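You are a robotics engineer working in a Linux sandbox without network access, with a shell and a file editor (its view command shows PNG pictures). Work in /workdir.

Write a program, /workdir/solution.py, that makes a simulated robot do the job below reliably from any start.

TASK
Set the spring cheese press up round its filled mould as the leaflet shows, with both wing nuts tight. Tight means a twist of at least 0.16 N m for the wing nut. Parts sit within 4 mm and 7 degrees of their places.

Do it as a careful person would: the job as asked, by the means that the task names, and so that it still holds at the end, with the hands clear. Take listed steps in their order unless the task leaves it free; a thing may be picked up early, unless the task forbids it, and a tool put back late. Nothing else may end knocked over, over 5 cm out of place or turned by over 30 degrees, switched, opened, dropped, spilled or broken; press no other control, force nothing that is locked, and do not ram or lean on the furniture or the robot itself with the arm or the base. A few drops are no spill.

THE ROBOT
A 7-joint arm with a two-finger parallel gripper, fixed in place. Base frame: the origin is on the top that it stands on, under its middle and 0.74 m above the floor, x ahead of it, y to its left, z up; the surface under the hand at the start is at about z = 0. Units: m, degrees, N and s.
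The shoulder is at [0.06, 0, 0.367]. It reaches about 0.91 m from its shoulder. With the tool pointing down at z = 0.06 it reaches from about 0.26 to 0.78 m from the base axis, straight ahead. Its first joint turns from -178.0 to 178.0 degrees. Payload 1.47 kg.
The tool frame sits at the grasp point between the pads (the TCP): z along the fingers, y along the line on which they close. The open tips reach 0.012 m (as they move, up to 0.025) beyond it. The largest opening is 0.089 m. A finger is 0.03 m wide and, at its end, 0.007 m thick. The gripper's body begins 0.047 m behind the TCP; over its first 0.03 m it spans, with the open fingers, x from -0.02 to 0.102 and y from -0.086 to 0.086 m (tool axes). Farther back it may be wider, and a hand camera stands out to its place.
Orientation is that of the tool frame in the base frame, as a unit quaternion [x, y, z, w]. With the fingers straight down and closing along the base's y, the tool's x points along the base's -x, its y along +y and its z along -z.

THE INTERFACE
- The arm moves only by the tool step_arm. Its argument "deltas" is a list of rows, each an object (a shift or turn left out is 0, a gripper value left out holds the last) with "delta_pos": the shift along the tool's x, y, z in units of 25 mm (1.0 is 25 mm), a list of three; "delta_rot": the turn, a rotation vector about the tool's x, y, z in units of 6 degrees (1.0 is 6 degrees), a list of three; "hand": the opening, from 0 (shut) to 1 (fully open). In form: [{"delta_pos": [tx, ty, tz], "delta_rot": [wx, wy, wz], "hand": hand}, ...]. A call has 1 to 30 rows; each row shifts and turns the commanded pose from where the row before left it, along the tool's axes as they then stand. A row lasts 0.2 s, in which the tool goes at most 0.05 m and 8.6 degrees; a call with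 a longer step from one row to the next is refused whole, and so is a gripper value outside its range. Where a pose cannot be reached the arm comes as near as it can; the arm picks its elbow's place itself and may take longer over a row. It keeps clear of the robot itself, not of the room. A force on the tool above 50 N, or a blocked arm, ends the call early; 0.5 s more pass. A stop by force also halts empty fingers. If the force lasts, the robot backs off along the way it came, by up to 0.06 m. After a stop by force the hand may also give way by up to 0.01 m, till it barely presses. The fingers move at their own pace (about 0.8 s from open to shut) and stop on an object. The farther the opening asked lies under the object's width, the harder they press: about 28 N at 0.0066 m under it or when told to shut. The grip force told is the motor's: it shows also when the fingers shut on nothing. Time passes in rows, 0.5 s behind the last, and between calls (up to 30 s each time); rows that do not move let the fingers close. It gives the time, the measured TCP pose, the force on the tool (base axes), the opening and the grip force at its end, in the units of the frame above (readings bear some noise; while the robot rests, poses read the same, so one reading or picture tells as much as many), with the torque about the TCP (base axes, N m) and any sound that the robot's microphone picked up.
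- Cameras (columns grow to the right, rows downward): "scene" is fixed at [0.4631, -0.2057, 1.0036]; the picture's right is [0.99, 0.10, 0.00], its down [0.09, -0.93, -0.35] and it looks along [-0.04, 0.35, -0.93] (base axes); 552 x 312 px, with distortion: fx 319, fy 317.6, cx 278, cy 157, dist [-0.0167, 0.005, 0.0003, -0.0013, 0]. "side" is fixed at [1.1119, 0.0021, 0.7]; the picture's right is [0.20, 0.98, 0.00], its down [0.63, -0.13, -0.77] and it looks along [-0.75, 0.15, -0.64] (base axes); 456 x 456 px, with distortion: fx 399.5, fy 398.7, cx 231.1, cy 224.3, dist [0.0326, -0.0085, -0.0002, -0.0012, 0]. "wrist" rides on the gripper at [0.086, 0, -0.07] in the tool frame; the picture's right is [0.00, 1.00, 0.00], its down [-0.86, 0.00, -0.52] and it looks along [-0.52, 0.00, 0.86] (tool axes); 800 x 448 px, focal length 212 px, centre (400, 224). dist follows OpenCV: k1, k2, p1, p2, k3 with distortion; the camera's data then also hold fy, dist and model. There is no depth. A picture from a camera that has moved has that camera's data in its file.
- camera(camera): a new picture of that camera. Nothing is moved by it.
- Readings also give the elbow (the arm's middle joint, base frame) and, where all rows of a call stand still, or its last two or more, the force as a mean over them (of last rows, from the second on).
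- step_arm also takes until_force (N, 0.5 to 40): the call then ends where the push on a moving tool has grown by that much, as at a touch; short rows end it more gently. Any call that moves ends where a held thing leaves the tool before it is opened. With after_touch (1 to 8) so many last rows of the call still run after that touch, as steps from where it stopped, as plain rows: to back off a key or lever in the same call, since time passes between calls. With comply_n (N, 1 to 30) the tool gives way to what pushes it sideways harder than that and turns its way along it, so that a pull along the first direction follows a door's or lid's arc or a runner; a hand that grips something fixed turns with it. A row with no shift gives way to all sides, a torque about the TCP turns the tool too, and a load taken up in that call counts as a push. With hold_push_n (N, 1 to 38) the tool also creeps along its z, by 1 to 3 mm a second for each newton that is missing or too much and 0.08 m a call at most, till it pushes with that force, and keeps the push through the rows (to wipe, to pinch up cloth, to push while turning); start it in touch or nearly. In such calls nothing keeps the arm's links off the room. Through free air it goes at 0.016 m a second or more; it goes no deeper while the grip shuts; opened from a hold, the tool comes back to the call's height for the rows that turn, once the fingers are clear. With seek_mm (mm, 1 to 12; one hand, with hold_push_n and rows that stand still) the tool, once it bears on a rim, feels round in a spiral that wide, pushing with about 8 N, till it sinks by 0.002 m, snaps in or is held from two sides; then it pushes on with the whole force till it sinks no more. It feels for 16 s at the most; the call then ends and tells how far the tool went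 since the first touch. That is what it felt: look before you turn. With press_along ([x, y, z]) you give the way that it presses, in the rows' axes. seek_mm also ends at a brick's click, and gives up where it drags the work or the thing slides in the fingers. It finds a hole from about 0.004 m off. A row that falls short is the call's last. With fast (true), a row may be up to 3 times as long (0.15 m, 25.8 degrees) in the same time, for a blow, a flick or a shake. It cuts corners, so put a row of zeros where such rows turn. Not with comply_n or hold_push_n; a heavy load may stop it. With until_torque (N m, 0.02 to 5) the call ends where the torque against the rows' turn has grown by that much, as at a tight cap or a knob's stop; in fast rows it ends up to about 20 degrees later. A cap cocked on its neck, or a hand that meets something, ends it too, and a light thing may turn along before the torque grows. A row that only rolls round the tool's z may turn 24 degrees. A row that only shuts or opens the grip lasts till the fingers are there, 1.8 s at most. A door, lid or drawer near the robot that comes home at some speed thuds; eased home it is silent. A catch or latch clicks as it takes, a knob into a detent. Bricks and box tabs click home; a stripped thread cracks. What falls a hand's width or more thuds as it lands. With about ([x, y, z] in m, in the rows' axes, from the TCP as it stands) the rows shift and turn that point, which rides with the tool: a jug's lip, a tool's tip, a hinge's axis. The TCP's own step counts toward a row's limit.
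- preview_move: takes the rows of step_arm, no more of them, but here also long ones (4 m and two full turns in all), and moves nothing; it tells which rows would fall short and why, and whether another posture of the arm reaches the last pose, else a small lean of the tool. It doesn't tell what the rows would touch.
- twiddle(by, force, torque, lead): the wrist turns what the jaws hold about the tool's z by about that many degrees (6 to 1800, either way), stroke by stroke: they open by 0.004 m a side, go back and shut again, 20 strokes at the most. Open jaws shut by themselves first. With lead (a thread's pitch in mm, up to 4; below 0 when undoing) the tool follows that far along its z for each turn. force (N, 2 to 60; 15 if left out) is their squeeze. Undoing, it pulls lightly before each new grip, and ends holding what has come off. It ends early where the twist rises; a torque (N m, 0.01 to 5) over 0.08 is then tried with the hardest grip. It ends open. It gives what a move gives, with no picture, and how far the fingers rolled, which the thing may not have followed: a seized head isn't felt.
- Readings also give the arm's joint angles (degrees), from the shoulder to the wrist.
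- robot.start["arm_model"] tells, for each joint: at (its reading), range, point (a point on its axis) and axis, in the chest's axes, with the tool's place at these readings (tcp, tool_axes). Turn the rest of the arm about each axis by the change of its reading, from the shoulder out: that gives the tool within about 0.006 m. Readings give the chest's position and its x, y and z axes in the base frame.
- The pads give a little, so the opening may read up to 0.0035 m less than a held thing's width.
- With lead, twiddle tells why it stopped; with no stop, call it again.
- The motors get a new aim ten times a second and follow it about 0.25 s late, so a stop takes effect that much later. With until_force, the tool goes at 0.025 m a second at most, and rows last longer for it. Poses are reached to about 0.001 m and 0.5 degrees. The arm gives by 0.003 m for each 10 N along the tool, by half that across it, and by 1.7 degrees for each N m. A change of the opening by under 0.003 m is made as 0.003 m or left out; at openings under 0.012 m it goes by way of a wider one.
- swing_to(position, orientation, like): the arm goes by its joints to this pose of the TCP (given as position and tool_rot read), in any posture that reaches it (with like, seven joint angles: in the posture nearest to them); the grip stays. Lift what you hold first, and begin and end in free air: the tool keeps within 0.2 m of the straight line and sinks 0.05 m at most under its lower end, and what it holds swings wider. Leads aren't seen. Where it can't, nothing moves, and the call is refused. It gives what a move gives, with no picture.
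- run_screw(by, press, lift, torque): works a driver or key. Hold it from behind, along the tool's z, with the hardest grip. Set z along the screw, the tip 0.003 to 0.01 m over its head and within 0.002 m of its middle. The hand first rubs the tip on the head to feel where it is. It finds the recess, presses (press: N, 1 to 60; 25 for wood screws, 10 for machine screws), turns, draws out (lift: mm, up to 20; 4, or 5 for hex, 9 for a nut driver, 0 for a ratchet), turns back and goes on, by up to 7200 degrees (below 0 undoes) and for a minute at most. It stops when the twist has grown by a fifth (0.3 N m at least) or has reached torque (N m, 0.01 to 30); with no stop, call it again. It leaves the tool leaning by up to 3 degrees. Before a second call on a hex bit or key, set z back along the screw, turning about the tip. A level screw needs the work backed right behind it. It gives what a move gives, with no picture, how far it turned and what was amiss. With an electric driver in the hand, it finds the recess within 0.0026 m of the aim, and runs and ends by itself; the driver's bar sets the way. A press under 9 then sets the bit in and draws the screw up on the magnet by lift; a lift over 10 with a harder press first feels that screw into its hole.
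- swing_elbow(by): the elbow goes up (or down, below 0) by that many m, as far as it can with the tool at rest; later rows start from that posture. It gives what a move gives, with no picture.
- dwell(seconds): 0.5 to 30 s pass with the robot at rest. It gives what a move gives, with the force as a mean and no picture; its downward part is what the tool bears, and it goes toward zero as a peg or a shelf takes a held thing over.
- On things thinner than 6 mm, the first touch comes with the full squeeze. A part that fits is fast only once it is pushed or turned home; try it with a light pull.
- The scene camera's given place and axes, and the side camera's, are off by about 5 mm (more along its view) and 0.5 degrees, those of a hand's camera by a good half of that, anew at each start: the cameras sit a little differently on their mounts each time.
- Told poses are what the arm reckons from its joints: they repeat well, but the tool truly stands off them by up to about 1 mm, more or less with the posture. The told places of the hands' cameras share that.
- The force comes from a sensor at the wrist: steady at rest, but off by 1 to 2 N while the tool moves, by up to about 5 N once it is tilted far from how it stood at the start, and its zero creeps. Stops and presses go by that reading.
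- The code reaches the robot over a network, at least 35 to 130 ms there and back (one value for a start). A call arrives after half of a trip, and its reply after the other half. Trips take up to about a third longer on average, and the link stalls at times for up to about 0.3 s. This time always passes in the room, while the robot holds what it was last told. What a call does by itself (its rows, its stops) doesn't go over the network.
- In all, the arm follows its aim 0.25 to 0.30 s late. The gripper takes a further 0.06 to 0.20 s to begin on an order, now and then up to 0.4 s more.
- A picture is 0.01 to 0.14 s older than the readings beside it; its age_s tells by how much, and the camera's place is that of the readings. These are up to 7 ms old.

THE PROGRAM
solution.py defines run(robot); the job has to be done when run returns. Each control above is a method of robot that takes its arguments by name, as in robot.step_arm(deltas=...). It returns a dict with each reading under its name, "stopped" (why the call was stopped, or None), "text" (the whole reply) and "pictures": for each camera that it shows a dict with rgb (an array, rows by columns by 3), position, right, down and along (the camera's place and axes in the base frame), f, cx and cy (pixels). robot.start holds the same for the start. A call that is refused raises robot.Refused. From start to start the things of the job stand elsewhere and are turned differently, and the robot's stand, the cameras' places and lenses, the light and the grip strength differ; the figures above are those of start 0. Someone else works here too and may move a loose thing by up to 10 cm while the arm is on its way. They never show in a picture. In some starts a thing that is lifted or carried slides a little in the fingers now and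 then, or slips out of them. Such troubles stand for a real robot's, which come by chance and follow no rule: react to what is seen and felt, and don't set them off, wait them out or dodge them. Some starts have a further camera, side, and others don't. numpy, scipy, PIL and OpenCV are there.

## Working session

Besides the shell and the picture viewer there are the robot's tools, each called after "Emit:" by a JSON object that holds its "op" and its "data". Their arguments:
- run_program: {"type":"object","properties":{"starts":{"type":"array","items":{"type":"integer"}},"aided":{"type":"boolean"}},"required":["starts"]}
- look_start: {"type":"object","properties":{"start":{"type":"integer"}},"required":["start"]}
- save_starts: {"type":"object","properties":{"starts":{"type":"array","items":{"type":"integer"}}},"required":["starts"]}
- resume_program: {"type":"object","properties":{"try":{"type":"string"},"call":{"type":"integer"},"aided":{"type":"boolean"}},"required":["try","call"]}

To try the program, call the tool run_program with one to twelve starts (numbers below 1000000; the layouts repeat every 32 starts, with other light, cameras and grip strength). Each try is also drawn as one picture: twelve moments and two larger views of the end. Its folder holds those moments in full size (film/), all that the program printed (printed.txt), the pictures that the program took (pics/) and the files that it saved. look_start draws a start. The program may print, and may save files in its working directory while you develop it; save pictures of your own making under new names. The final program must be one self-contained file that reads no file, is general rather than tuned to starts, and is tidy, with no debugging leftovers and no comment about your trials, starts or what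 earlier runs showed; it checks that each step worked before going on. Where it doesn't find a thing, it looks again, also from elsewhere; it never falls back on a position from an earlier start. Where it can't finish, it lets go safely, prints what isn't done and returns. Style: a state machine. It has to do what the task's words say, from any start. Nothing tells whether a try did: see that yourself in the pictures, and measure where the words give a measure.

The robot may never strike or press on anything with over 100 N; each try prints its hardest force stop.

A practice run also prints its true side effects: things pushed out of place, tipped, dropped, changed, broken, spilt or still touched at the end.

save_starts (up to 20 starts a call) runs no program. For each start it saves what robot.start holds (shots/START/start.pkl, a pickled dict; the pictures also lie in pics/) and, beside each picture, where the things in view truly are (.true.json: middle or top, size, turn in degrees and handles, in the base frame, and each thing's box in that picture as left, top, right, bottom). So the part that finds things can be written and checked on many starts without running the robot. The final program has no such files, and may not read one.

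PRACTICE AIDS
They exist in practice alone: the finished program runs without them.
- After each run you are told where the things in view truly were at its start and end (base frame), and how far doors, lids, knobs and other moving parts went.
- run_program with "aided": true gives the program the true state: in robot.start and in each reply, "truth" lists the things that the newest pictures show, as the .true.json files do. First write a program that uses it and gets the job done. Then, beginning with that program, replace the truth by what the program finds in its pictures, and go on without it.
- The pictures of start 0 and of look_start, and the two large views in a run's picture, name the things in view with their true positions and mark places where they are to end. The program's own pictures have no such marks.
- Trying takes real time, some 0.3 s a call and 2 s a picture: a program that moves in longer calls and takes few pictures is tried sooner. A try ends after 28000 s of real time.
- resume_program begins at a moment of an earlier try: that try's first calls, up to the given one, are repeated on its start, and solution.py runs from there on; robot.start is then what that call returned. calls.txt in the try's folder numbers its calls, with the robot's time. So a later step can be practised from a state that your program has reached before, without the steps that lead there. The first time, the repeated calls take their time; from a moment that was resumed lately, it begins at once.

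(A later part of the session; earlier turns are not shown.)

Emit:
{"op": "run_program", "data": {"starts": [380,381,382,383,384,385,386,387,388,389,390,391], "aided": true}}

```text
start 380: the program ran to its end; ended at 829 s after 463 calls; force stops 0; side effects: none; picture: runs/060_start380/film.png
truly, at the start (base frame, m): press base middle [0.471, 0.254, 0.096], turned -16.0 degrees; drip dish middle [0.229, 0.187, 0.01], turned -4.0 degrees; filled cheese mould middle [0.214, 0.36, 0.036], turned 131.0 degrees; cheese follower middle [0.807, 0.338, 0.022], turned 140.0 degrees; cross bar middle [0.478, 0.048, 0.009], turned -26.0 degrees; press spring middle [0.486, 0.406, 0.014], turned 96.0 degrees; thrust collar middle [0.741, 0.115, 0.005], turned 12.0 degrees; press spring middle [0.673, 0.184, 0.014], turned 52.0 degrees; thrust collar middle [0.687, 0.435, 0.005], turned 43.0 degrees; wing nut middle [0.671, 0.052, 0.008], turned -142.0 degrees; wing nut middle [0.581, 0.401, 0.008], turned 119.0 degrees; cheese press leaflet middle [0.421, 0.551, 0.133], turned -2.0 degrees
truly, at the end (base frame, m): press base middle [0.471, 0.253, 0.096], turned -16.0 degrees; drip dish middle [0.472, 0.253, 0.042], turned -79.0 degrees; filled cheese mould middle [0.471, 0.254, 0.071], turned 85.0 degrees; cheese follower middle [0.472, 0.253, 0.103], turned -175.0 degrees; cross bar middle [0.471, 0.254, 0.134], turned -16.0 degrees; press spring middle [0.556, 0.23, 0.157], turned 168.0 degrees; thrust collar middle [0.386, 0.278, 0.175], turned 81.0 degrees; press spring middle [0.386, 0.278, 0.157], turned 97.0 degrees; thrust collar middle [0.555, 0.229, 0.175], turned 52.0 degrees; wing nut middle [0.386, 0.277, 0.191], turned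 -98.0 degrees; wing nut middle [0.556, 0.23, 0.191], turned 84.0 degrees; cheese press leaflet middle [0.421, 0.551, 0.133], turned -2.0 degrees
stand_up: stopped in row 5: the held thing left the tool; the commanded pose is now the measured one
The press is set up, and both wing nuts are tight.

start 381: the program ran to its end; ended at 689 s after 373 calls; force stops 0; side effects: press nut1 is still touched; picture: runs/060_start381/film.png
truly, at the start (base frame, m): press base middle [0.559, 0.125, 0.096], turned 142.0 degrees; drip dish middle [0.612, 0.407, 0.01], turned -165.0 degrees; filled cheese mould middle [0.764, 0.224, 0.036], turned -178.0 degrees; cheese follower middle [0.204, 0.011, 0.022], turned 127.0 degrees; cross bar middle [0.347, 0.296, 0.009], turned -135.0 degrees; press spring middle [0.359, 0.146, 0.014], turned 15.0 degrees; thrust collar middle [0.586, 0.287, 0.005], turned 141.0 degrees; press spring middle [0.438, -0.026, 0.014], turned 171.0 degrees; thrust collar middle [0.412, 0.024, 0.005], turned -113.0 degrees; wing nut middle [0.49, -0.089, 0.008], turned 1.0 degrees; wing nut middle [0.561, -0.174, 0.008], turned -180.0 degrees; cheese press leaflet middle [0.768, -0.022, 0.133], turned -134.0 degrees
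truly, at the end (base frame, m): press base middle [0.559, 0.125, 0.096], turned 142.0 degrees; drip dish middle [0.559, 0.125, 0.042], turned 175.0 degrees; filled cheese mould middle [0.559, 0.126, 0.071], turned 175.0 degrees; cheese follower middle [0.56, 0.127, 0.103], turned -176.0 degrees; cross bar middle [0.559, 0.126, 0.134], turned 142.0 degrees; press spring middle [0.628, 0.072, 0.157], turned 120.0 degrees; thrust collar middle [0.489, 0.179, 0.176], turned -149.0 degrees; press spring middle [0.49, 0.18, 0.157], turned -121.0 degrees; thrust collar middle [0.629, 0.072, 0.175], turned -60.0 degrees; wing nut middle [0.49, -0.089, 0.008], turned 1.0 degrees; wing nut middle [0.561, -0.172, 0.243], turned -180.0 degrees; cheese press leaflet middle [0.768, -0.022, 0.133], turned -134.0 degrees; enamel whey jug middle [0.344, -0.473, 0.075], turned 65.0 degrees
carry: the cross bar has slipped
approach: the spring is not where it was
carry: the held thing left the tool; the commanded pose is now the measured one
carry: the spring has slipped
relocate: there is no clear way for the arm
recover: there is no clear way for the arm
recover: there is no clear way for the arm
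recover: there is no clear way for the arm
recover: there is no clear way for the arm
recover: there is no clear way for the arm
recover: there is no clear way for the arm
recover: there is no clear way for the arm
recover: there is no clear way for the arm
recover: there is no clear way for the arm
recover: there is no clear way for the arm
recover: there is no clear way for the arm
finish: there is no clear way for the arm
finish: there is no clear way for the arm
finish: there is no clear way for the arm
Not done: wing nut not fitted, wing nut not fitted, wing nut not tight, wing nut not tight

start 382: the program ran to its end; ended at 779 s after 430 calls; force stops 0; side effects: none; picture: runs/060_start382/film.png
truly, at the start (base frame, m): press base middle [0.438, 0.132, 0.096], turned -1.0 degrees; drip dish middle [0.182, 0.139, 0.01], turned 13.0 degrees; filled cheese mould middle [0.119, 0.277, 0.036], turned -176.0 degrees; cheese follower middle [0.705, 0.233, 0.022], turned -60.0 degrees; cross bar middle [0.512, -0.069, 0.009], turned 4.0 degrees; press spring middle [0.447, 0.231, 0.014], turned 83.0 degrees; thrust collar middle [0.643, 0.004, 0.005], turned 16.0 degrees; press spring middle [0.639, 0.143, 0.014], turned 136.0 degrees; thrust collar middle [0.554, -0.181, 0.005], turned 29.0 degrees; wing nut middle [0.628, 0.083, 0.008], turned 122.0 degrees; wing nut middle [0.694, 0.15, 0.008], turned -9.0 degrees; cheese press leaflet middle [0.412, 0.388, 0.133], turned -4.0 degrees
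truly, at the end (base frame, m): press base middle [0.436, 0.131, 0.096], turned -2.0 degrees; drip dish middle [0.436, 0.132, 0.042], turned -51.0 degrees; filled cheese mould middle [0.436, 0.131, 0.071], turned 137.0 degrees; cheese follower middle [0.437, 0.132, 0.103], turned -32.0 degrees; cross bar middle [0.437, 0.132, 0.134], turned -2.0 degrees; press spring middle [0.349, 0.133, 0.157], turned 66.0 degrees; thrust collar middle [0.525, 0.128, 0.175], turned 104.0 degrees; press spring middle [0.523, 0.127, 0.157], turned -114.0 degrees; thrust collar middle [0.348, 0.134, 0.175], turned -65.0 degrees; wing nut middle [0.348, 0.134, 0.191], turned -82.0 degrees; wing nut middle [0.524, 0.127, 0.191], turned -83.0 degrees; cheese press leaflet middle [0.412, 0.388, 0.133], turned -4.0 degrees
The press is set up, and both wing nuts are tight.

start 383: the program ran to its end; ended at 840 s after 464 calls; force stops 0; side effects: none; picture: runs/060_start383/film.png
truly, at the start (base frame, m): press base middle [0.497, 0.156, 0.096], turned -131.0 degrees; drip dish middle [0.619, 0.389, 0.01], turned -164.0 degrees; filled cheese mould middle [0.722, 0.299, 0.036], turned -135.0 degrees; cheese follower middle [0.192, 0.065, 0.022], turned -58.0 degrees; cross bar middle [0.427, 0.271, 0.009], turned -133.0 degrees; press spring middle [0.407, 0.36, 0.014], turned 179.0 degrees; thrust collar middle [0.566, 0.037, 0.005], turned 11.0 degrees; press spring middle [0.326, 0.104, 0.014], turned 33.0 degrees; thrust collar middle [0.375, 0.046, 0.005], turned 86.0 degrees; wing nut middle [0.322, -0.053, 0.008], turned -22.0 degrees; wing nut middle [0.403, -0.095, 0.008], turned 18.0 degrees
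truly, at the end (base frame, m): press base middle [0.497, 0.155, 0.096], turned -132.0 degrees; drip dish middle [0.497, 0.155, 0.042], turned 155.0 degrees; filled cheese mould middle [0.496, 0.154, 0.071], turned -71.0 degrees; cheese follower middle [0.497, 0.154, 0.103], turned -129.0 degrees; cross bar middle [0.497, 0.154, 0.134], turned -132.0 degrees; press spring middle [0.439, 0.088, 0.157], turned 115.0 degrees; thrust collar middle [0.438, 0.089, 0.175], turned -46.0 degrees; press spring middle [0.556, 0.221, 0.157], turned -65.0 degrees; thrust collar middle [0.555, 0.221, 0.175], turned 134.0 degrees; wing nut middle [0.555, 0.221, 0.191], turned 147.0 degrees; wing nut middle [0.438, 0.089, 0.191], turned -32.0 degrees; cheese press leaflet middle [0.679, -0.059, 0.133], turned -134.0 degrees
carry: the wing nut has slipped
The press is set up, and both wing nuts are tight.

start 384: the program ran to its end; ended at 766 s after 422 calls; force stops 0; side effects: none; picture: runs/060_start384/film.png
truly, at the start (base frame, m): press base middle [0.367, 0.312, 0.096], turned -88.0 degrees; drip dish middle [0.193, 0.119, 0.01], turned 16.0 degrees; filled cheese mould middle [0.136, 0.369, 0.036], turned -176.0 degrees; cheese follower middle [0.628, 0.33, 0.022], turned 28.0 degrees; cross bar middle [0.399, 0.145, 0.009], turned 5.0 degrees; press spring middle [0.579, 0.409, 0.014], turned 105.0 degrees; thrust collar middle [0.469, 0.046, 0.005], turned -141.0 degrees; press spring middle [0.493, 0.198, 0.014], turned -140.0 degrees; thrust collar middle [0.698, 0.189, 0.005], turned -28.0 degrees; wing nut middle [0.567, 0.063, 0.008], turned -16.0 degrees; wing nut middle [0.499, 0.351, 0.008], turned 73.0 degrees
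truly, at the end (base frame, m): press base middle [0.367, 0.312, 0.096], turned -88.0 degrees; drip dish middle [0.367, 0.312, 0.042], turned -1.0 degrees; filled cheese mould middle [0.368, 0.312, 0.071], turned 157.0 degrees; cheese follower middle [0.368, 0.312, 0.103], turned 30.0 degrees; cross bar middle [0.368, 0.313, 0.134], turned 92.0 degrees; press spring middle [0.371, 0.225, 0.157], turned 71.0 degrees; thrust collar middle [0.364, 0.4, 0.175], turned -139.0 degrees; press spring middle [0.364, 0.4, 0.157], turned -139.0 degrees; thrust collar middle [0.371, 0.224, 0.175], turned -40.0 degrees; wing nut middle [0.363, 0.4, 0.191], turned 13.0 degrees; wing nut middle [0.37, 0.224, 0.191], turned -171.0 degrees; cheese press leaflet middle [0.431, 0.562, 0.133], turned 0.0 degrees
The press is set up, and both wing nuts are tight.

start 385: the program ran to its end; ended at 755 s after 425 calls; force stops 0; side effects: none; picture: runs/060_start385/film.png
truly, at the start (base frame, m): press base middle [0.277, -0.425, 0.096], turned -93.0 degrees; drip dish middle [0.211, -0.195, 0.01], turned -89.0 degrees; filled cheese mould middle [0.336, -0.178, 0.036], turned -76.0 degrees; cheese follower middle [0.412, -0.71, 0.022], turned -59.0 degrees; cross bar middle [0.072, -0.405, 0.009], turned 136.0 degrees; press spring middle [0.054, -0.556, 0.014], turned 9.0 degrees; thrust collar middle [0.155, -0.707, 0.005], turned -23.0 degrees; press spring middle [0.395, -0.577, 0.014], turned -168.0 degrees; thrust collar middle [0.409, -0.519, 0.005], turned 71.0 degrees; wing nut middle [0.398, -0.288, 0.008], turned -47.0 degrees; wing nut middle [0.223, -0.584, 0.008], turned -13.0 degrees
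truly, at the end (base frame, m): press base middle [0.276, -0.425, 0.096], turned -93.0 degrees; drip dish middle [0.276, -0.425, 0.042], turned -138.0 degrees; filled cheese mould middle [0.276, -0.426, 0.071], turned -110.0 degrees; cheese follower middle [0.275, -0.425, 0.103], turned -3.0 degrees; cross bar middle [0.277, -0.425, 0.134], turned 87.0 degrees; press spring middle [0.281, -0.337, 0.157], turned 156.0 degrees; thrust collar middle [0.281, -0.337, 0.175], turned 49.0 degrees; press spring middle [0.271, -0.513, 0.157], turned -114.0 degrees; thrust collar middle [0.271, -0.512, 0.175], turned 109.0 degrees; wing nut middle [0.271, -0.513, 0.191], turned 7.0 degrees; wing nut middle [0.281, -0.337, 0.191], turned 6.0 degrees; cheese press leaflet middle [0.564, -0.385, 0.133], turned -92.0 degrees
The press is set up, and both wing nuts are tight.

start 386: the program ran to its end; ended at 831 s after 477 calls; force stops 0; side effects: none; picture: runs/060_start386/film.png
truly, at the start (base frame, m): press base middle [0.44, 0.163, 0.096], turned 4.0 degrees; drip dish middle [0.206, 0.15, 0.01], turned -7.0 degrees; filled cheese mould middle [0.203, 0.276, 0.036], turned 8.0 degrees; cheese follower middle [0.639, 0.302, 0.022], turned -52.0 degrees; cross bar middle [0.474, -0.073, 0.009], turned 116.0 degrees; press spring middle [0.303, 0.057, 0.014], turned 99.0 degrees; thrust collar middle [0.67, 0.059, 0.005], turned 95.0 degrees; press spring middle [0.409, 0.35, 0.014], turned -90.0 degrees; thrust collar middle [0.573, 0.007, 0.005], turned 178.0 degrees; wing nut middle [0.757, 0.053, 0.008], turned -107.0 degrees; wing nut middle [0.48, 0.321, 0.008], turned -96.0 degrees
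truly, at the end (base frame, m): press base middle [0.439, 0.162, 0.096], turned 4.0 degrees; drip dish middle [0.439, 0.162, 0.042], turned -91.0 degrees; filled cheese mould middle [0.439, 0.163, 0.071], turned -18.0 degrees; cheese follower middle [0.439, 0.163, 0.103], turned -33.0 degrees; cross bar middle [0.44, 0.162, 0.134], turned -176.0 degrees; press spring middle [0.527, 0.168, 0.157], turned 177.0 degrees; thrust collar middle [0.351, 0.156, 0.176], turned -170.0 degrees; press spring middle [0.351, 0.156, 0.157], turned 93.0 degrees; thrust collar middle [0.527, 0.168, 0.175], turned -88.0 degrees; wing nut middle [0.527, 0.168, 0.191], turned -79.0 degrees; wing nut middle [0.351, 0.156, 0.191], turned 102.0 degrees; cheese press leaflet middle [0.549, 0.475, 0.133], turned 0.0 degrees
approach: the arm finds no way there
The press is set up, and both wing nuts are tight.

start 387: the program ran to its end; ended at 855 s after 462 calls; force stops 0; side effects: none; picture: runs/060_start387/film.png
truly, at the start (base frame, m): press base middle [0.4, 0.364, 0.096], turned 1.0 degrees; drip dish middle [0.206, 0.091, 0.01], turned -5.0 degrees; filled cheese mould middle [0.191, 0.383, 0.036], turned 10.0 degrees; cheese follower middle [0.717, 0.33, 0.022], turned 158.0 degrees; cross bar middle [0.454, 0.082, 0.009], turned -117.0 degrees; press spring middle [0.549, 0.211, 0.014], turned -164.0 degrees; thrust collar middle [0.592, 0.311, 0.005], turned -157.0 degrees; press spring middle [0.635, 0.229, 0.014], turned -3.0 degrees; thrust collar middle [0.336, 0.252, 0.005], turned -93.0 degrees; wing nut middle [0.524, 0.25, 0.008], turned -178.0 degrees; wing nut middle [0.642, 0.037, 0.008], turned -167.0 degrees
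truly, at the end (base frame, m): press base middle [0.4, 0.363, 0.096], turned 1.0 degrees; drip dish middle [0.4, 0.363, 0.042], turned -36.0 degrees; filled cheese mould middle [0.401, 0.363, 0.071], turned 56.0 degrees; cheese follower middle [0.4, 0.363, 0.103], turned 98.0 degrees; cross bar middle [0.4, 0.363, 0.134], turned -179.0 degrees; press spring middle [0.312, 0.362, 0.157], turned -67.0 degrees; thrust collar middle [0.488, 0.364, 0.175], turned -97.0 degrees; press spring middle [0.488, 0.365, 0.157], turned 133.0 degrees; thrust collar middle [0.313, 0.361, 0.175], turned 89.0 degrees; wing nut middle [0.312, 0.362, 0.191], turned 98.0 degrees; wing nut middle [0.488, 0.364, 0.191], turned -81.0 degrees; cheese press leaflet middle [0.442, 0.566, 0.133], turned 0.0 degrees
approach: the spring is not where it was
The press is set up, and both wing nuts are tight.

start 388: the program ran to its end; ended at 753 s after 425 calls; force stops 0; side effects: none; picture: runs/060_start388/film.png
truly, at the start (base frame, m): press base middle [0.419, 0.202, 0.096], turned 7.0 degrees; drip dish middle [0.2, 0.026, 0.01], turned 17.0 degrees; filled cheese mould middle [0.152, 0.274, 0.036], turned 138.0 degrees; cheese follower middle [0.693, 0.107, 0.022], turned 94.0 degrees; cross bar middle [0.393, 0.063, 0.009], turned -6.0 degrees; press spring middle [0.621, 0.286, 0.014], turned 140.0 degrees; thrust collar middle [0.394, 0.322, 0.005], turned -46.0 degrees; press spring middle [0.648, -0.049, 0.014], turned 125.0 degrees; thrust collar middle [0.609, 0.184, 0.005], turned 89.0 degrees; wing nut middle [0.405, 0.003, 0.008], turned -25.0 degrees; wing nut middle [0.589, 0.107, 0.008], turned -132.0 degrees; cheese press leaflet middle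 [0.414, 0.458, 0.133], turned -1.0 degrees
truly, at the end (base frame, m): press base middle [0.418, 0.203, 0.096], turned 6.0 degrees; drip dish middle [0.417, 0.203, 0.042], turned 124.0 degrees; filled cheese mould middle [0.418, 0.203, 0.071], turned 99.0 degrees; cheese follower middle [0.419, 0.204, 0.103], turned 130.0 degrees; cross bar middle [0.418, 0.203, 0.134], turned 7.0 degrees; press spring middle [0.331, 0.193, 0.157], turned -150.0 degrees; thrust collar middle [0.505, 0.212, 0.175], turned 82.0 degrees; press spring middle [0.505, 0.212, 0.157], turned -142.0 degrees; thrust collar middle [0.331, 0.193, 0.175], turned -174.0 degrees; wing nut middle [0.505, 0.213, 0.191], turned -75.0 degrees; wing nut middle [0.33, 0.193, 0.191], turned 106.0 degrees; cheese press leaflet middle [0.414, 0.458, 0.133], turned -1.0 degrees
The press is set up, and both wing nuts are tight.

start 389: the program ran to its end; ended at 920 s after 501 calls; force stops 0; side effects: none; picture: runs/060_start389/film.png
truly, at the start (base frame, m): press base middle [0.469, -0.055, 0.096], turned -40.0 degrees; drip dish middle [0.318, -0.177, 0.01], turned -81.0 degrees; filled cheese mould middle [0.24, 0.18, 0.036], turned -127.0 degrees; cheese follower middle [0.624, -0.202, 0.022], turned -147.0 degrees; cross bar middle [0.432, -0.356, 0.009], turned -47.0 degrees; press spring middle [0.567, -0.345, 0.014], turned -70.0 degrees; thrust collar middle [0.597, -0.391, 0.005], turned -12.0 degrees; press spring middle [0.63, -0.321, 0.014], turned 46.0 degrees; thrust collar middle [0.701, -0.331, 0.005], turned -68.0 degrees; wing nut middle [0.778, -0.219, 0.008], turned -39.0 degrees; wing nut middle [0.535, -0.244, 0.008], turned -9.0 degrees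; cheese press leaflet middle [0.675, 0.108, 0.133], turned -40.0 degrees
truly, at the end (base frame, m): press base middle [0.469, -0.056, 0.096], turned -39.0 degrees; drip dish middle [0.47, -0.055, 0.042], turned -16.0 degrees; filled cheese mould middle [0.469, -0.056, 0.071], turned 119.0 degrees; cheese follower middle [0.47, -0.056, 0.103], turned -142.0 degrees; cross bar middle [0.469, -0.056, 0.134], turned -39.0 degrees; press spring middle [0.538, -0.111, 0.157], turned 27.0 degrees; thrust collar middle [0.401, -0.001, 0.175], turned 83.0 degrees; press spring middle [0.401, 0.0, 0.157], turned 116.0 degrees; thrust collar middle [0.537, -0.112, 0.176], turned 14.0 degrees; wing nut middle [0.537, -0.112, 0.191], turned -123.0 degrees; wing nut middle [0.401, 0.0, 0.191], turned 61.0 degrees; cheese press leaflet middle [0.675, 0.108, 0.133], turned -40.0 degrees
carry: the drip dish has slipped
stand_up: the held thing left the tool; the commanded pose is now the measured one
The press is set up, and both wing nuts are tight.

start 390: the program ran to its end; ended at 855 s after 486 calls; force stops 0; side effects: none; picture: runs/060_start390/film.png
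truly, at the start (base frame, m): press base middle [0.481, -0.226, 0.096], turned -45.0 degrees; drip dish middle [0.264, -0.081, 0.01], turned -66.0 degrees; filled cheese mould middle [0.388, 0.004, 0.036], turned 76.0 degrees; cheese follower middle [0.826, -0.324, 0.022], turned -71.0 degrees; cross bar middle [0.282, -0.348, 0.009], turned -146.0 degrees; press spring middle [0.725, -0.281, 0.014], turned -100.0 degrees; thrust collar middle [0.526, -0.389, 0.005], turned 36.0 degrees; press spring middle [0.631, -0.466, 0.014], turned 62.0 degrees; thrust collar middle [0.645, -0.409, 0.005], turned 83.0 degrees; wing nut middle [0.431, -0.369, 0.008], turned -153.0 degrees; wing nut middle [0.407, -0.322, 0.008], turned -151.0 degrees
truly, at the end (base frame, m): press base middle [0.48, -0.226, 0.096], turned -45.0 degrees; drip dish middle [0.481, -0.225, 0.042], turned -7.0 degrees; filled cheese mould middle [0.48, -0.226, 0.071], turned 62.0 degrees; cheese follower middle [0.48, -0.227, 0.103], turned 4.0 degrees; cross bar middle [0.481, -0.226, 0.134], turned -45.0 degrees; press spring middle [0.542, -0.287, 0.157], turned -22.0 degrees; thrust collar middle [0.418, -0.164, 0.175], turned 158.0 degrees; press spring middle [0.418, -0.164, 0.157], turned 157.0 degrees; thrust collar middle [0.542, -0.289, 0.175], turned 158.0 degrees; wing nut middle [0.418, -0.164, 0.191], turned 52.0 degrees; wing nut middle [0.542, -0.288, 0.191], turned 54.0 degrees; cheese press leaflet middle [0.686, -0.037, 0.133], turned -42.0 degrees
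carry: the collar has slipped
The press is set up, and both wing nuts are tight.

start 391: the program ran to its end; ended at 821 s after 460 calls; force stops 0; side effects: none; picture: runs/060_start391/film.png
truly, at the start (base frame, m): press base middle [0.441, 0.171, 0.096], turned 16.0 degrees; drip dish middle [0.255, -0.033, 0.01], turned 20.0 degrees; filled cheese mould middle [0.22, 0.211, 0.036], turned -100.0 degrees; cheese follower middle [0.687, 0.0, 0.022], turned -2.0 degrees; cross bar middle [0.419, -0.107, 0.009], turned 104.0 degrees; press spring middle [0.657, 0.334, 0.014], turned 76.0 degrees; thrust collar middle [0.638, 0.189, 0.005], turned -41.0 degrees; press spring middle [0.57, -0.055, 0.014], turned 35.0 degrees; thrust collar middle [0.61, 0.119, 0.005], turned -6.0 degrees; wing nut middle [0.696, 0.204, 0.008], turned -135.0 degrees; wing nut middle [0.696, 0.126, 0.008], turned 128.0 degrees; cheese press leaflet middle [0.415, 0.401, 0.133], turned 0.0 degrees
truly, at the end (base frame, m): press base middle [0.44, 0.171, 0.096], turned 15.0 degrees; drip dish middle [0.44, 0.172, 0.042], turned 54.0 degrees; filled cheese mould middle [0.439, 0.172, 0.071], turned -102.0 degrees; cheese follower middle [0.44, 0.171, 0.103], turned -33.0 degrees; cross bar middle [0.44, 0.171, 0.134], turned -165.0 degrees; press spring middle [0.355, 0.148, 0.157], turned -164.0 degrees; thrust collar middle [0.355, 0.148, 0.175], turned -116.0 degrees; press spring middle [0.524, 0.194, 0.157], turned 130.0 degrees; thrust collar middle [0.525, 0.193, 0.175], turned 99.0 degrees; wing nut middle [0.355, 0.149, 0.191], turned 106.0 degrees; wing nut middle [0.525, 0.194, 0.191], turned -68.0 degrees; cheese press leaflet middle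 [0.415, 0.401, 0.133], turned 0.0 degrees
carry: the mould has slipped
The press is set up, and both wing nuts are tight.
```

```bash
cd /workdir; tail -90 runs/060_start381/log.txt | cut -c1-220 | head -60; cat src/b_arm.py
```

```text
  623.2 follow p [0.6286 0.0714 0.2228] e [-0.3 -0.1 -0.1] [ 0.3  0.1 -0.2] F [-0.1  0.4  0.1] T [-0.08  0.01  0.  ] w 0.0219 [  6  26   1 101   0  53 -46]   [('until_force', 8)]
STATE enter collar
  624.1 follow p [0.6286 0.0712 0.2218] e [-0.3 -0.3 -0.1] [ 0.3  0.1 -0.2] F [0.1 0.3 0. ] T [-0.08  0.04  0.01] w 0.0219 [  6  26   1 101   0  53 -46]   
  628.1 follow p [0.6292 0.0709 0.2064] e [ 0.3 -0.6  0.5] [ 0.2  0.2 -0.2] F [-0.1  0.4  0.2] T [-0.08  0.01  0.  ] w 0.0219 [  6  27   1 101   0  51 -46]   [('until_force', 7)]
LOWER 0 0 [0.6296 0.0716 0.1805] [-0.1  0.4  0.2]
STATE lower collar
  629.0 follow p [0.6294 0.0712 0.2031] e [ 0.5 -0.3  0.7] [ 0.3  0.1 -0.2] F [0.  0.6 0.2] T [-0.1   0.02  0.  ] w 0.0219 [  6  27   1 102   0  51 -46]   [('until_force', 10)]
  630.6 follow p [0.6291 0.0715 0.1963] e [0.2 0.  1.1] [ 0.3  0.1 -0.2] F [0.1 0.3 0.5] T [-0.07  0.03  0.  ] w 0.0219 [  6  28   1 102   0  50 -45]   [('until_force', 4)]
  631.9 set_jaws p [0.629  0.0715 0.1962] e [0.1 0.  1. ] [ 0.3  0.1 -0.2] F [-0.1  0.4  0.3] T [-0.08  0.01  0.  ] w 0.0356 [  6  28   1 102   0  50 -45]   
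  632.9 follow p [0.6287 0.0711 0.2476] e [-0.2 -0.4  0.4] [ 0.3  0.1 -0.2] F [-0.2  0.3 -0.1] T [-0.07  0.    0.  ] w 0.0356 [  6  24   1  99   0  57 -45]   
STATE check_fit collar
  PIC 88 
  FIT base q 0.62 err [ 0.9  0.8 -0. ] yaw 0.4 lean 0/0
  FIT collar q 0.56 err [0.5 0.6 1. ] yaw 0.0 lean 1/0
STATE note_fit collar
STATE choose collar
STATE plan wing nut
STATE approach wing nut
  634.6 set_jaws p [0.6291 0.0712 0.248 ] e [ 0.2 -0.3  0.8] [ 0.3  0.1 -0.2] F [ 0.   0.4 -0.2] T [-0.07  0.03  0.  ] w 0.0575 [  6  24   1  99   0  57 -45]   
  636.5 follow p [0.6287 0.0713 0.3391] e [-0.2 -0.2  0.1] [ 0.3  0.1 -0.2] F [ 0.   0.2 -0.1] T [-0.06  0.02  0.01] w 0.0575 [  6  19   1  90   0  70 -45]   
  639.3 swing p [ 0.5602 -0.1756  0.3405] e [ 0.  -0.3  0.5] [-0.3 -0.  -0.1] F [-0.3 -0.5 -1.3] T [ 0.16 -0.02 -0.02] w 0.0575 [-32  26  -3  85  34  92  53]   
  641.5 follow p [ 0.5603 -0.1754  0.1272] e [ 0.1 -0.1 -0.4] [ 0.1 -0.   0.1] F [-0.3 -0.6 -1.2] T [ 0.16 -0.02 -0.02] w 0.0575 [-31  42  -2  94  38  71  39]   
  PIC 89 
  FIT wing nut q 0.55 err [ 0.1 -0.7  0.1] yaw 0.7 lean 90/90
  645.3 follow p [ 0.5613 -0.1756  0.0578] e [ 0.2 -0.4  0.2] [-0.1 -0.1 -0. ] F [-0.2 -0.4 -1.1] T [ 0.13  0.   -0.02] w 0.0575 [-31  53  -2  88  37  68  34]   [('until_force', 8)]
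  PIC 90 
  FIT wing nut q 0.50 err [ 0.1 -1.2 -0. ] yaw 0.4 lean 90/90
  647.5 follow p [ 0.5613 -0.1764  0.0278] e [ 0.2 -0.7  0.2] [-0.1 -0.1  0.3] F [-0.1 -0.7 -1. ] T [ 0.15  0.01 -0.01] w 0.0575 [-31  57  -1  86  37  66  33]   [('until_force', 8)]
STATE pick wing nut
  648.9 follow p [ 0.5615 -0.1769  0.026 ] e [0. 0. 0.] [0. 0. 0.] F [-0.2 -0.5 -0.7] T [ 0.16  0.03 -0.01] w 0.0575 [-31  57  -1  86  37  66  33] stopped in row 4: the force on the tool changed by as much as was aske  [
  650.1 set_jaws p [ 0.5618 -0.1777  0.0279] e [ 0.3 -0.8  1.9] [-0.2 -0.2 -0.1] F [-0.2 -2.1  2.5] T [0.14 0.08 0.02] w 0.0421 [-31  57  -1  86  37  66  33]   
  651.2 follow p [ 0.5604 -0.1768  0.0503] e [-1.1  0.1 -0.7] [ 0.3  0.2 -0.2] F [-0.6 -0.8 -1.8] T [ 0.2  -0.02 -0.04] w 0.0421 [-31  54  -2  88  37  68  34]   
STATE relocate wing nut
SETBACK there is no clear way for the arm
STATE recover wing nut
  652.9 rest p [ 0.561  -0.1761  0.0513] e [-0.5  0.8  0.3] [ 0.3 -0.  -0.2] F [-0.3 -0.8 -1.6] T [ 0.19 -0.01 -0.03] w 0.0421 [-31  54  -2  88  37  68  34]   
  656.5 follow p [ 0.5609 -0.1759  0.2628] e [-0.1  0.2 -0.2] [0.1 0.1 0. ] F [ 0.  -0.7 -1.6] T [0.19 0.02 0.  ] w 0.0421 [-31  32  -3  88  34  87  45]   
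SETBACK there is no clear way for the arm
STATE recover wing nut
  658.2 rest p [ 0.5611 -0.1761  0.2629] e [ 0.1  0.  -0.1] [0. 0. 0.] F [ 0.  -0.8 -1.5] T [ 0.19  0.02 -0.01] w 0.0421 [-31  32  -3  87  34  87  45]   
  659.1 follow p [ 0.5611 -0.1761  0.2629] e [0. 0. 0.] [0. 0. 0.] F [ 0.1 -0.7 -1.5] T [0.17 0.03 0.  ] w 0.0421 [-31  32  -3  87  34  87  45]   
SETBACK there is no clear way for the arm
STATE recover wing nut
  660.6 rest p [ 0.5611 -0.1761  0.2629] e [0. 0. 0.] [0. 0. 0.] F [ 0.  -0.8 -1.7] T [0.21 0.02 0.  ] w 0.0421 [-31  32  -3  87  34  87  45]   
  661.5 follow p [ 0.5611 -0.1761  0.2629] e [0. 0. 0.] [0. 0. 0.] F [-0.1 -0.7 -1.8] T [ 0.2   0.02 -0.01] w 0.0421 [-31  32  -3  87  34  87  45]   
SETBACK there is no clear way for the arm
STATE recover wing nut
  663.1 rest p [ 0.5611 -0.1761  0.2629] e [0. 0. 0.] [0. 0. 0.] F [ 0.  -0.8 -1.7] T [0.2  0.03 0.  ] w 0.0421 [-31  32  -3  87  34  87  45]   
  664.0 follow p [ 0.5611 -0.1761  0.2629] e [0. 0. 0.] [0. 0. 0.] F [ 0.1 -0.7 -1.6] T [0.19 0.03 0.01] w 0.0421 [-31  32  -3  87  34  87  45]   
SETBACK there is no clear way for the arm
STATE recover wing nut
  665.6 rest p [ 0.5611 -0.1761  0.2629] e [0. 0. 0.] [0. 0. 0.] F [ 0.  -0.7 -1.6] T [ 0.19  0.02 -0.01] w 0.0421 [-31  32  -3  87  34  87  45]   
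  666.4 follow p [ 0.5611 -0.1761  0.2629] e [0. 0. 0.] [0. 0. 0.] F [ 0.  -0.6 -1.6] T [0.17 0.03 0.  ] w 0.0421 [-31  32  -3  87  34  87  45]   
SETBACK there is no clear way for the arm
STATE recover wing nut
  668.2 rest p [ 0.5611 -0.1761  0.2629] e [0. 0. 0.] [0. 0. 0.] F [ 0.1 -0.7 -1.6] T [0.19 0.03 0.  ] w 0.0421 [-31  32  -3  87  34  87  45]   
  669.1 follow p [ 0.5611 -0.1761  0.2629] e [0. 0. 0.] [0. 0. 0.] F [ 0.  -0.8 -1.6] T [0.19 0.02 0.  ] w 0.0421 [-31  32  -3  87  34  87  45]   
SETBACK there is no clear way for the arm
STATE recover wing nut
  670.6 rest p [ 0.5611 -0.1761  0.2629] e [0. 0. 0.] [0. 0. 0.] F [ 0.  -0.7 -1.6] T [0.19 0.02 0.  ] w 0.0421 [-31  32  -3  87  34  87  45]   


# ---------------------------------------------------------------- moving

class Arm:
    """The robot's controls, in terms of poses in the base frame."""

    def __init__(self, robot):
        self.robot, self.kin = robot, Kinematics(robot.start)
        self.read(robot.start)
        self.aim = self.pose

    def read(self, reply):
        self.pose = Pose(np.array(reply["position"], float), Rotation.from_quat(reply["tool_rot"]).as_matrix())
        self.q = np.radians(reply["joint angles"])
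        self.force, self.torque = np.array(reply["wrist_force"]), np.array(reply["torque"])
        self.width, self.stopped = reply["width"], reply["stopped"]

    def follow(self, poses, **options):
        """Goes through the poses, one a row. Returns whether it got to the last one."""
        for first in range(0, len(poses), 30):
            rows = []
            for pose in poses[first:first + 30]:
                step, self.aim = self.aim.inverse() @ pose, pose
                rows.append({"delta_pos": (step.p / 0.025).tolist(),
                             "delta_rot": (np.degrees(rotvec(step.R)) / 6).tolist()})
            self.read(self.robot.step_arm(deltas=rows, **options))
            if self.stopped or "hold_push_n" in options:
                self.aim = self.pose
            if self.stopped:
                return False
        return np.linalg.norm(self.pose.p - self.aim.p) < 4 * MM

    def move(self, goal, pace=0.03, **options):
        """Goes straight to a pose, by pace metres a row at the most."""
        start, turn = self.aim, rotvec(goal.R @ self.aim.R.T)
        count = int(max(np.linalg.norm(goal.p - start.p) / pace, np.degrees(np.linalg.norm(turn)) / 6)) + 1
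        parts = np.arange(1, count + 1) / count
        return self.follow([Pose(start.p + (goal.p - start.p) * t, rot(turn * t) @ start.R) for t in parts], **options)

    def shift(self, shift, pace=0.03, **options):
        return self.move(self.aim.shifted(shift), pace, **options)

    def twist(self, degrees, about, pace=22, **options):
        """Turns clockwise round the upright line through a point."""
        count = int(abs(degrees) / pace) + 1
        parts = np.arange(1, count + 1) / count
        return self.follow([self.aim.turned(spin(-degrees * t), about) for t in parts], **options)

    def swing(self, q, goal=None):
        """Goes by the joints to a posture, in legs short enough to stay on the direct way."""
        start, lengths = self.q, [45, 28, 18, 10, 60]    # of a leg; if one is refused, the next is tried
        while lengths:
            legs = int(np.abs(q - start)[:6].max() / np.radians(lengths[0])) + 1
            posture = start + (q - start) / legs
            pose = goal if goal is not None and legs == 1 else self.kin.forward(posture)
            try:
                self.read(self.robot.swing_to(position=pose.p.tolist(), like=np.degrees(posture).tolist(),
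                                              orientation=Rotation.from_matrix(pose.R).as_quat().tolist()))
            except self.robot.Refused:
                lengths.pop(0)
                continue
            start, self.aim = posture, self.pose if self.stopped else pose
            if self.stopped:
                raise Setback(self.stopped)
            if legs == 1:
                return
        raise Setback("the arm finds no way there")

    def set_jaws(self, opening):
        self.read(self.robot.step_arm(deltas=[{"hand": float(np.clip(opening / FULL_OPENING, 0, 1))}]))

    def rest(self):
        self.read(self.robot.dwell(seconds=0.5))

    def picture(self):
        return self.robot.camera(camera="wrist")["pictures"]["wrist"]


# ---------------------------------------------------------------- planning

DRAG = 0.04               # by which a follower that is out of reach is drawn nearer


@dataclass
class Option:
    """A pose that the hand might take, and the way to it."""
    pose: Pose
    opening: float
    cost: float = 0.0
    width: float = 0.0       # of the part between the jaws
    give: float = 0.0        # by which they may shut further on it
    rise: float = 0.10       # the hand comes down to the pose from this far above it
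    above: np.ndarray = None  # the joints up there

    def grips(self, width):
        """Whether jaws that have shut to this width are on the part."""
        return self.width - self.give - 4 * MM < width < self.width + 4 * MM


def pinch(yaw, tilt, point, width, most_rise, inset=PAD_HALF):
    """The tool pose for a grip over a point, with the lowest corner of the finger tips at the point's height.

    Tilted tips slope up from that corner. They pass over the point inset along, but no more than most_rise higher."""
    slope = np.sin(np.radians(abs(tilt)))
    inset = min(inset, most_rise / max(slope, 1e-6))
    R = down(yaw, tilt)
    tips = point + UP * inset * slope + R[:, 0] * np.sign(tilt) * (PAD_HALF - inset)
    return Pose(tips - R[:, 2] * tip_reach(width), R)


class Planner:
    TILTS = (0, -10, 10, -20, 20, -30, 30, 38, -40, 46, -50, 55)
    LEAST_ROOM, GOOD_ROOM = 3 * MM, 20 * MM

    def __init__(self, kin, world):
        self.kin, self.world = kin, world
        self.random = np.random.default_rng(0)
        self.variety = 0         # by which costs are blurred, and narrower ways allowed

    def grasps(self, part):
        """Ways to take a part from above."""
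        kind, pose, options = part.kind, part.at_rest(), []

        def add(yaw, tilt, point, width, opening, most_rise, cost=0.0, give=0.0, inset=PAD_HALF):
            tool, cost = pinch(yaw, tilt, point, width, most_rise, inset), cost + abs(tilt) / 10
            options.append(Option(tool, opening, cost, width, give))
            if opening > width + 0.012:
                options.append(Option(tool, width + 0.009, cost + 2, width, give))

        alongs = (0, -30, 30, -55, 55, -70, 70, -85, 85) if kind is BAR else (0,)
        places = [(along * MM * level(pose.yaw), abs(along) / 15) for along in alongs]
        for tilt in self.TILTS:
            if not part.upright:
                axis = heading(pose.R[:, 2])
                for yaw in (axis, axis + 180):
                    if kind is not BAR:
                        add(yaw, tilt, pose(UP * 0.016) * FLAT, kind.length, kind.length + 0.016, 2 * MM)
                    between_wings = NUT.height - SHOULDER if kind is NUT else 0
                    for aside, cost in places:
                        add(yaw + 90, tilt, part.middle * FLAT + aside, kind.height, kind.height + 0.018, 6 * MM,
                            cost + 1 + abs(tilt) / 10, between_wings)
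                continue
            for yaw in range(0, 360, 15) if kind.is_round else (pose.yaw, pose.yaw + 180):
                if kind is DISH:
                    places = [(side * (DISH.width / 2 - 1.5 * MM) * level(yaw + 90), 0) for side in (-1, 1)]
                for aside, cost in places:
                    add(yaw, tilt, pose.p + UP * kind.tips_at + aside, kind.held_width, kind.opening,
                        min(5 * MM, kind.height / 4), cost)
                if kind in (SPRING, COLLAR) and tilt:    # the pads' very edge takes it from beside something
                    add(yaw, tilt, pose.p + UP * kind.tips_at, kind.held_width, kind.opening,
                        (kind.height - kind.tips_at) / 2, 3, inset=0.024)
        return self.brought_to(part, options)

    def rough_grasps(self, part):
        """Ways to take a nut or a lying spring from any side, just to move it; the jaws turn it as they shut."""
        if not part.rod or part.upright and part.kind.is_round:
            return []
        span = max(part.kind.length, part.kind.height)
        options = [Option(pinch(yaw, tilt, part.middle * FLAT + UP * 2 * MM * part.upright, span, 2 * MM),
                          span + 0.016, 12 + abs(tilt) / 10, span, span - 0.012)
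                   for yaw in range(0, 360, 15) for tilt in self.TILTS]
        return self.brought_to(part, options)

    def righting_grasps(self, part):
        """Ways to take a lying part so that a tilt of the hand stands it up; the fingers leave its underside free."""
        kind, pose = part.kind, part.at_rest()
        if kind is BAR:
            edge = pose(UP * kind.height / 2) + UP * 5 * MM
            options = [Option(pinch(pose.yaw + turn, 0, edge, kind.height, 0), kind.height + 0.018, width=kind.height)
                       for turn in (0, 180)]
            return self.brought_to(part, options)
        options = []
        for tilt in (0,) if kind is NUT else (-20, -25):
            R = down(heading(pose.R[:, 2]), tilt)
            tips = pose(UP * 0.022) * FLAT + UP * PAD_HALF * np.sin(np.radians(-tilt))
            tool = Pose(tips - R[:, 2] * tip_reach(kind.length), R)
            options.append(Option(tool, kind.length + 0.012, width=kind.length))
        return self.brought_to(part, options)

    def brought_to(self, part, options):
        """Takes grasps that suit a part at rest to where it really is, and draws the fingers back off the table."""
        motion = part.off_rest()
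        for option in options:
            tool = motion @ option.pose
            fingers = carried(finger_balls(option.opening), tool)
            back = max(0, (fingers[:, 3] - fingers[:, 2]).max()) / motion.R[2, 2]
            option.pose, option.cost = tool.shifted(motion.R[:, 2] * back), option.cost + back / MM
        return options

    def way_out(self, part):
        """The shortest level shift that takes a part clear of the plate that juts out of the stand."""
        shifts = [level(way) * length for length in np.arange(0.01, 0.13, 0.01) for way in range(0, 360, 15)]
        balls = np.array([np.insert(part.pose(part.kind.hull()) + shift, 3, 0, axis=1) for shift in shifts])
        return shifts[np.minimum(self.world.room(balls, [part]), 0.015).argmax()]

    def best_drag(self, follower):
        """How to set the finger tips on the near side of the follower's disc, with room to draw it back."""
        yaws, opening = self.kin.azimuth(follower.pose.p) + np.arange(-36, 37, 6), 0.03
        over_disc = follower.pose(UP * (SHOULDER + 5 * MM))
        options = [Option(pinch(yaw, tilt, over_disc - level(yaw) * 0.031, opening, 0), opening, tilt / 10)
                   for yaw in yaws for tilt in range(44, 63, 3)]

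        def can_draw(option):
            disc = option.pose.inverse()(follower.pose(FOLLOWER.hull() * FLAT + UP * SHOULDER))
            balls = np.vstack([finger_balls(opening), PALM_BALLS, np.insert(disc, 3, 0, axis=1)])
            ends = [self.kin.glide(option.above, -UP * option.rise)[0]]
            if ends[0] is not None:
                ends.append(self.kin.glide(ends[0], -level(option.pose.yaw) * DRAG)[0])
            return ends[-1] is not None and self.room_along(ends, balls, [follower]) > 5 * MM

        return self.best(options, suits=can_draw)

    def placings(self, part, hold, seat, yaws):
        """Ways to bring a held part to a seat; hold is its pose in the tool frame."""
        kind = part.kind
        rise = max(kind.mouth, ROD_TOP if kind in (DISH, MOULD) else 0) + 0.03 - kind.seat
        opening = min(kind.held_width + 0.012, FULL_OPENING)
        return [Option((seat @ hold.inverse()).turned(spin(yaw), seat.p), opening, rise=rise) for yaw in yaws]

    def rank(self, options, part=None, but=()):
        """Drops options that bring the hand too near to something, and sorts the rest by cost."""
        fingers = np.array([carried(finger_balls(option.opening), option.pose) for option in options])
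        palms = np.array([carried(PALM_BALLS, option.pose) for option in options])
        over_table = (palms[..., 2] - palms[..., 3]).min(-1)
        room = np.minimum(self.world.room(fingers, [part, *but]),
                          np.minimum(self.world.room(palms, but) - 3 * MM, over_table))
        for option, gap in zip(options, room):
            option.cost += max(0, self.GOOD_ROOM - gap) / (4 * MM) + self.variety * self.random.random()
        return sorted((option for option, gap in zip(options, room) if gap > self.LEAST_ROOM),
                      key=lambda option: option.cost)

    def posture(self, option):
        """Finds the arm's posture for an option. Returns its added cost, which is infinite if there is none."""
        least = np.inf
        for elbow in (0, 60, -60) if np.linalg.norm(option.pose(-0.247 * UP) - self.kin.shoulder) < 0.725 else ():
            q = self.kin.solve(option.pose, elbow) if least > 2.5 else None
            if q is None:
                continue
            above, freedom = self.kin.glide(q, UP * option.rise)
            if freedom < (0.06 if q[3] > np.pi / 2 else 0.025):
                continue
            links = np.array([self.kin.link_balls(q), self.kin.link_balls(above)])
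            room = min(self.world.room(links, fixed=LINK_OBSTACLES).min(), (links[..., 2] - links[..., 3]).min())
            berth = (gaps([STAND_POST], links[:, -1, :3]) - links[:, -1, 3]).min()
            roll = max(abs(q[6]), abs(above[6])) / np.radians(160)
            cost = abs(elbow) / 40 + 0.1 / freedom + 2 * roll ** 4 + max(0, 4 - berth / 0.01)
            if room > 0.012 and berth > 0 and cost < least:
                option.above, least = above, cost
        return least

    def best(self, options, part=None, but=(), suits=lambda option: True):
        chosen, least = None, np.inf
        for option in self.rank(options, part, but) if options else ():
            if option.cost + 1 > least:
                break
            extra = self.posture(option)
            if option.cost + extra < least and suits(option):
                chosen, least = option, option.cost + extra
        return chosen

    def room_along(self, postures, balls, but):
        """The least room that the hand (balls, in the tool frame) and the arm have on a way through joint space."""
        hands, links = [], []
        for a, b in zip(postures, postures[1:]):
            for t in np.linspace(0, 1, 2 + int(np.abs(b - a).max() / np.radians(2))):
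                hands.append(carried(balls, self.kin.forward(a + (b - a) * t)))
                links.append(self.kin.link_balls(a + (b - a) * t))
        hands, links = np.array(hands), np.array(links)
        over_table = min((group[..., 2] - group[..., 3]).min() for group in (hands, links))
        return min(self.world.room(hands, but).min(), self.world.room(links, but, LINK_OBSTACLES).min(), over_table)

    def aloft(self, q):
        """A posture high over the table, on the same side of the robot as q and with the hand headed alike."""
        kin, pose = self.kin, self.kin.forward(q)
        place = kin.around(min(kin.azimuth(pose.p), LAST_AZIMUTH), 0.42, 0.36)
        return [kin.solve(Pose(place, down(heading(np.cross(UP, pose.R[:, 1])))))]

    def outward(self, q):
        """A posture farther out than q, if that has the hand close to the robot."""
        kin, place = self.kin, self.kin.forward(q).p
        shift = level(min(kin.azimuth(place), LAST_AZIMUTH)) * 0.14
        return [kin.glide(q, shift)[0]] if apart(place, kin.shoulder) < 0.28 else []

    def route(self, q, goal, balls, but):
        """The lowest clear way from one posture to another: the rise at its start and end, and the postures between."""
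        kin, routes = self.kin, []
        heights = (0, 0.14, 0.20, 0.26, 0.30, 0.34)
        for height, detour in [*itertools.product(heights, (None, self.outward)), *((z, self.aloft) for z in heights)]:
            rises = [max(0, height - kin.forward(end).p[2]) for end in (q, goal)]
            (first, _), (last, _) = kin.glide(q, UP * rises[0]), kin.glide(goal, UP * rises[1])
            if first is None or last is None:
                continue
            middle = detour(first) + detour(last) if detour else []
            if (middle or not detour) and all(posture is not None for posture in middle):
                room = self.room_along([first, *middle, last], balls, but)
                routes.append((room, rises, middle + [last]))
                if room > 0.025:
                    return routes[-1][1:]
        if routes and max(route[0] for route in routes) > max(1, 8 - 3 * self.variety) * MM:
            return max(routes, key=lambda route: route[0])[1:]
        raise Setback("there is no clear way for the arm")
```

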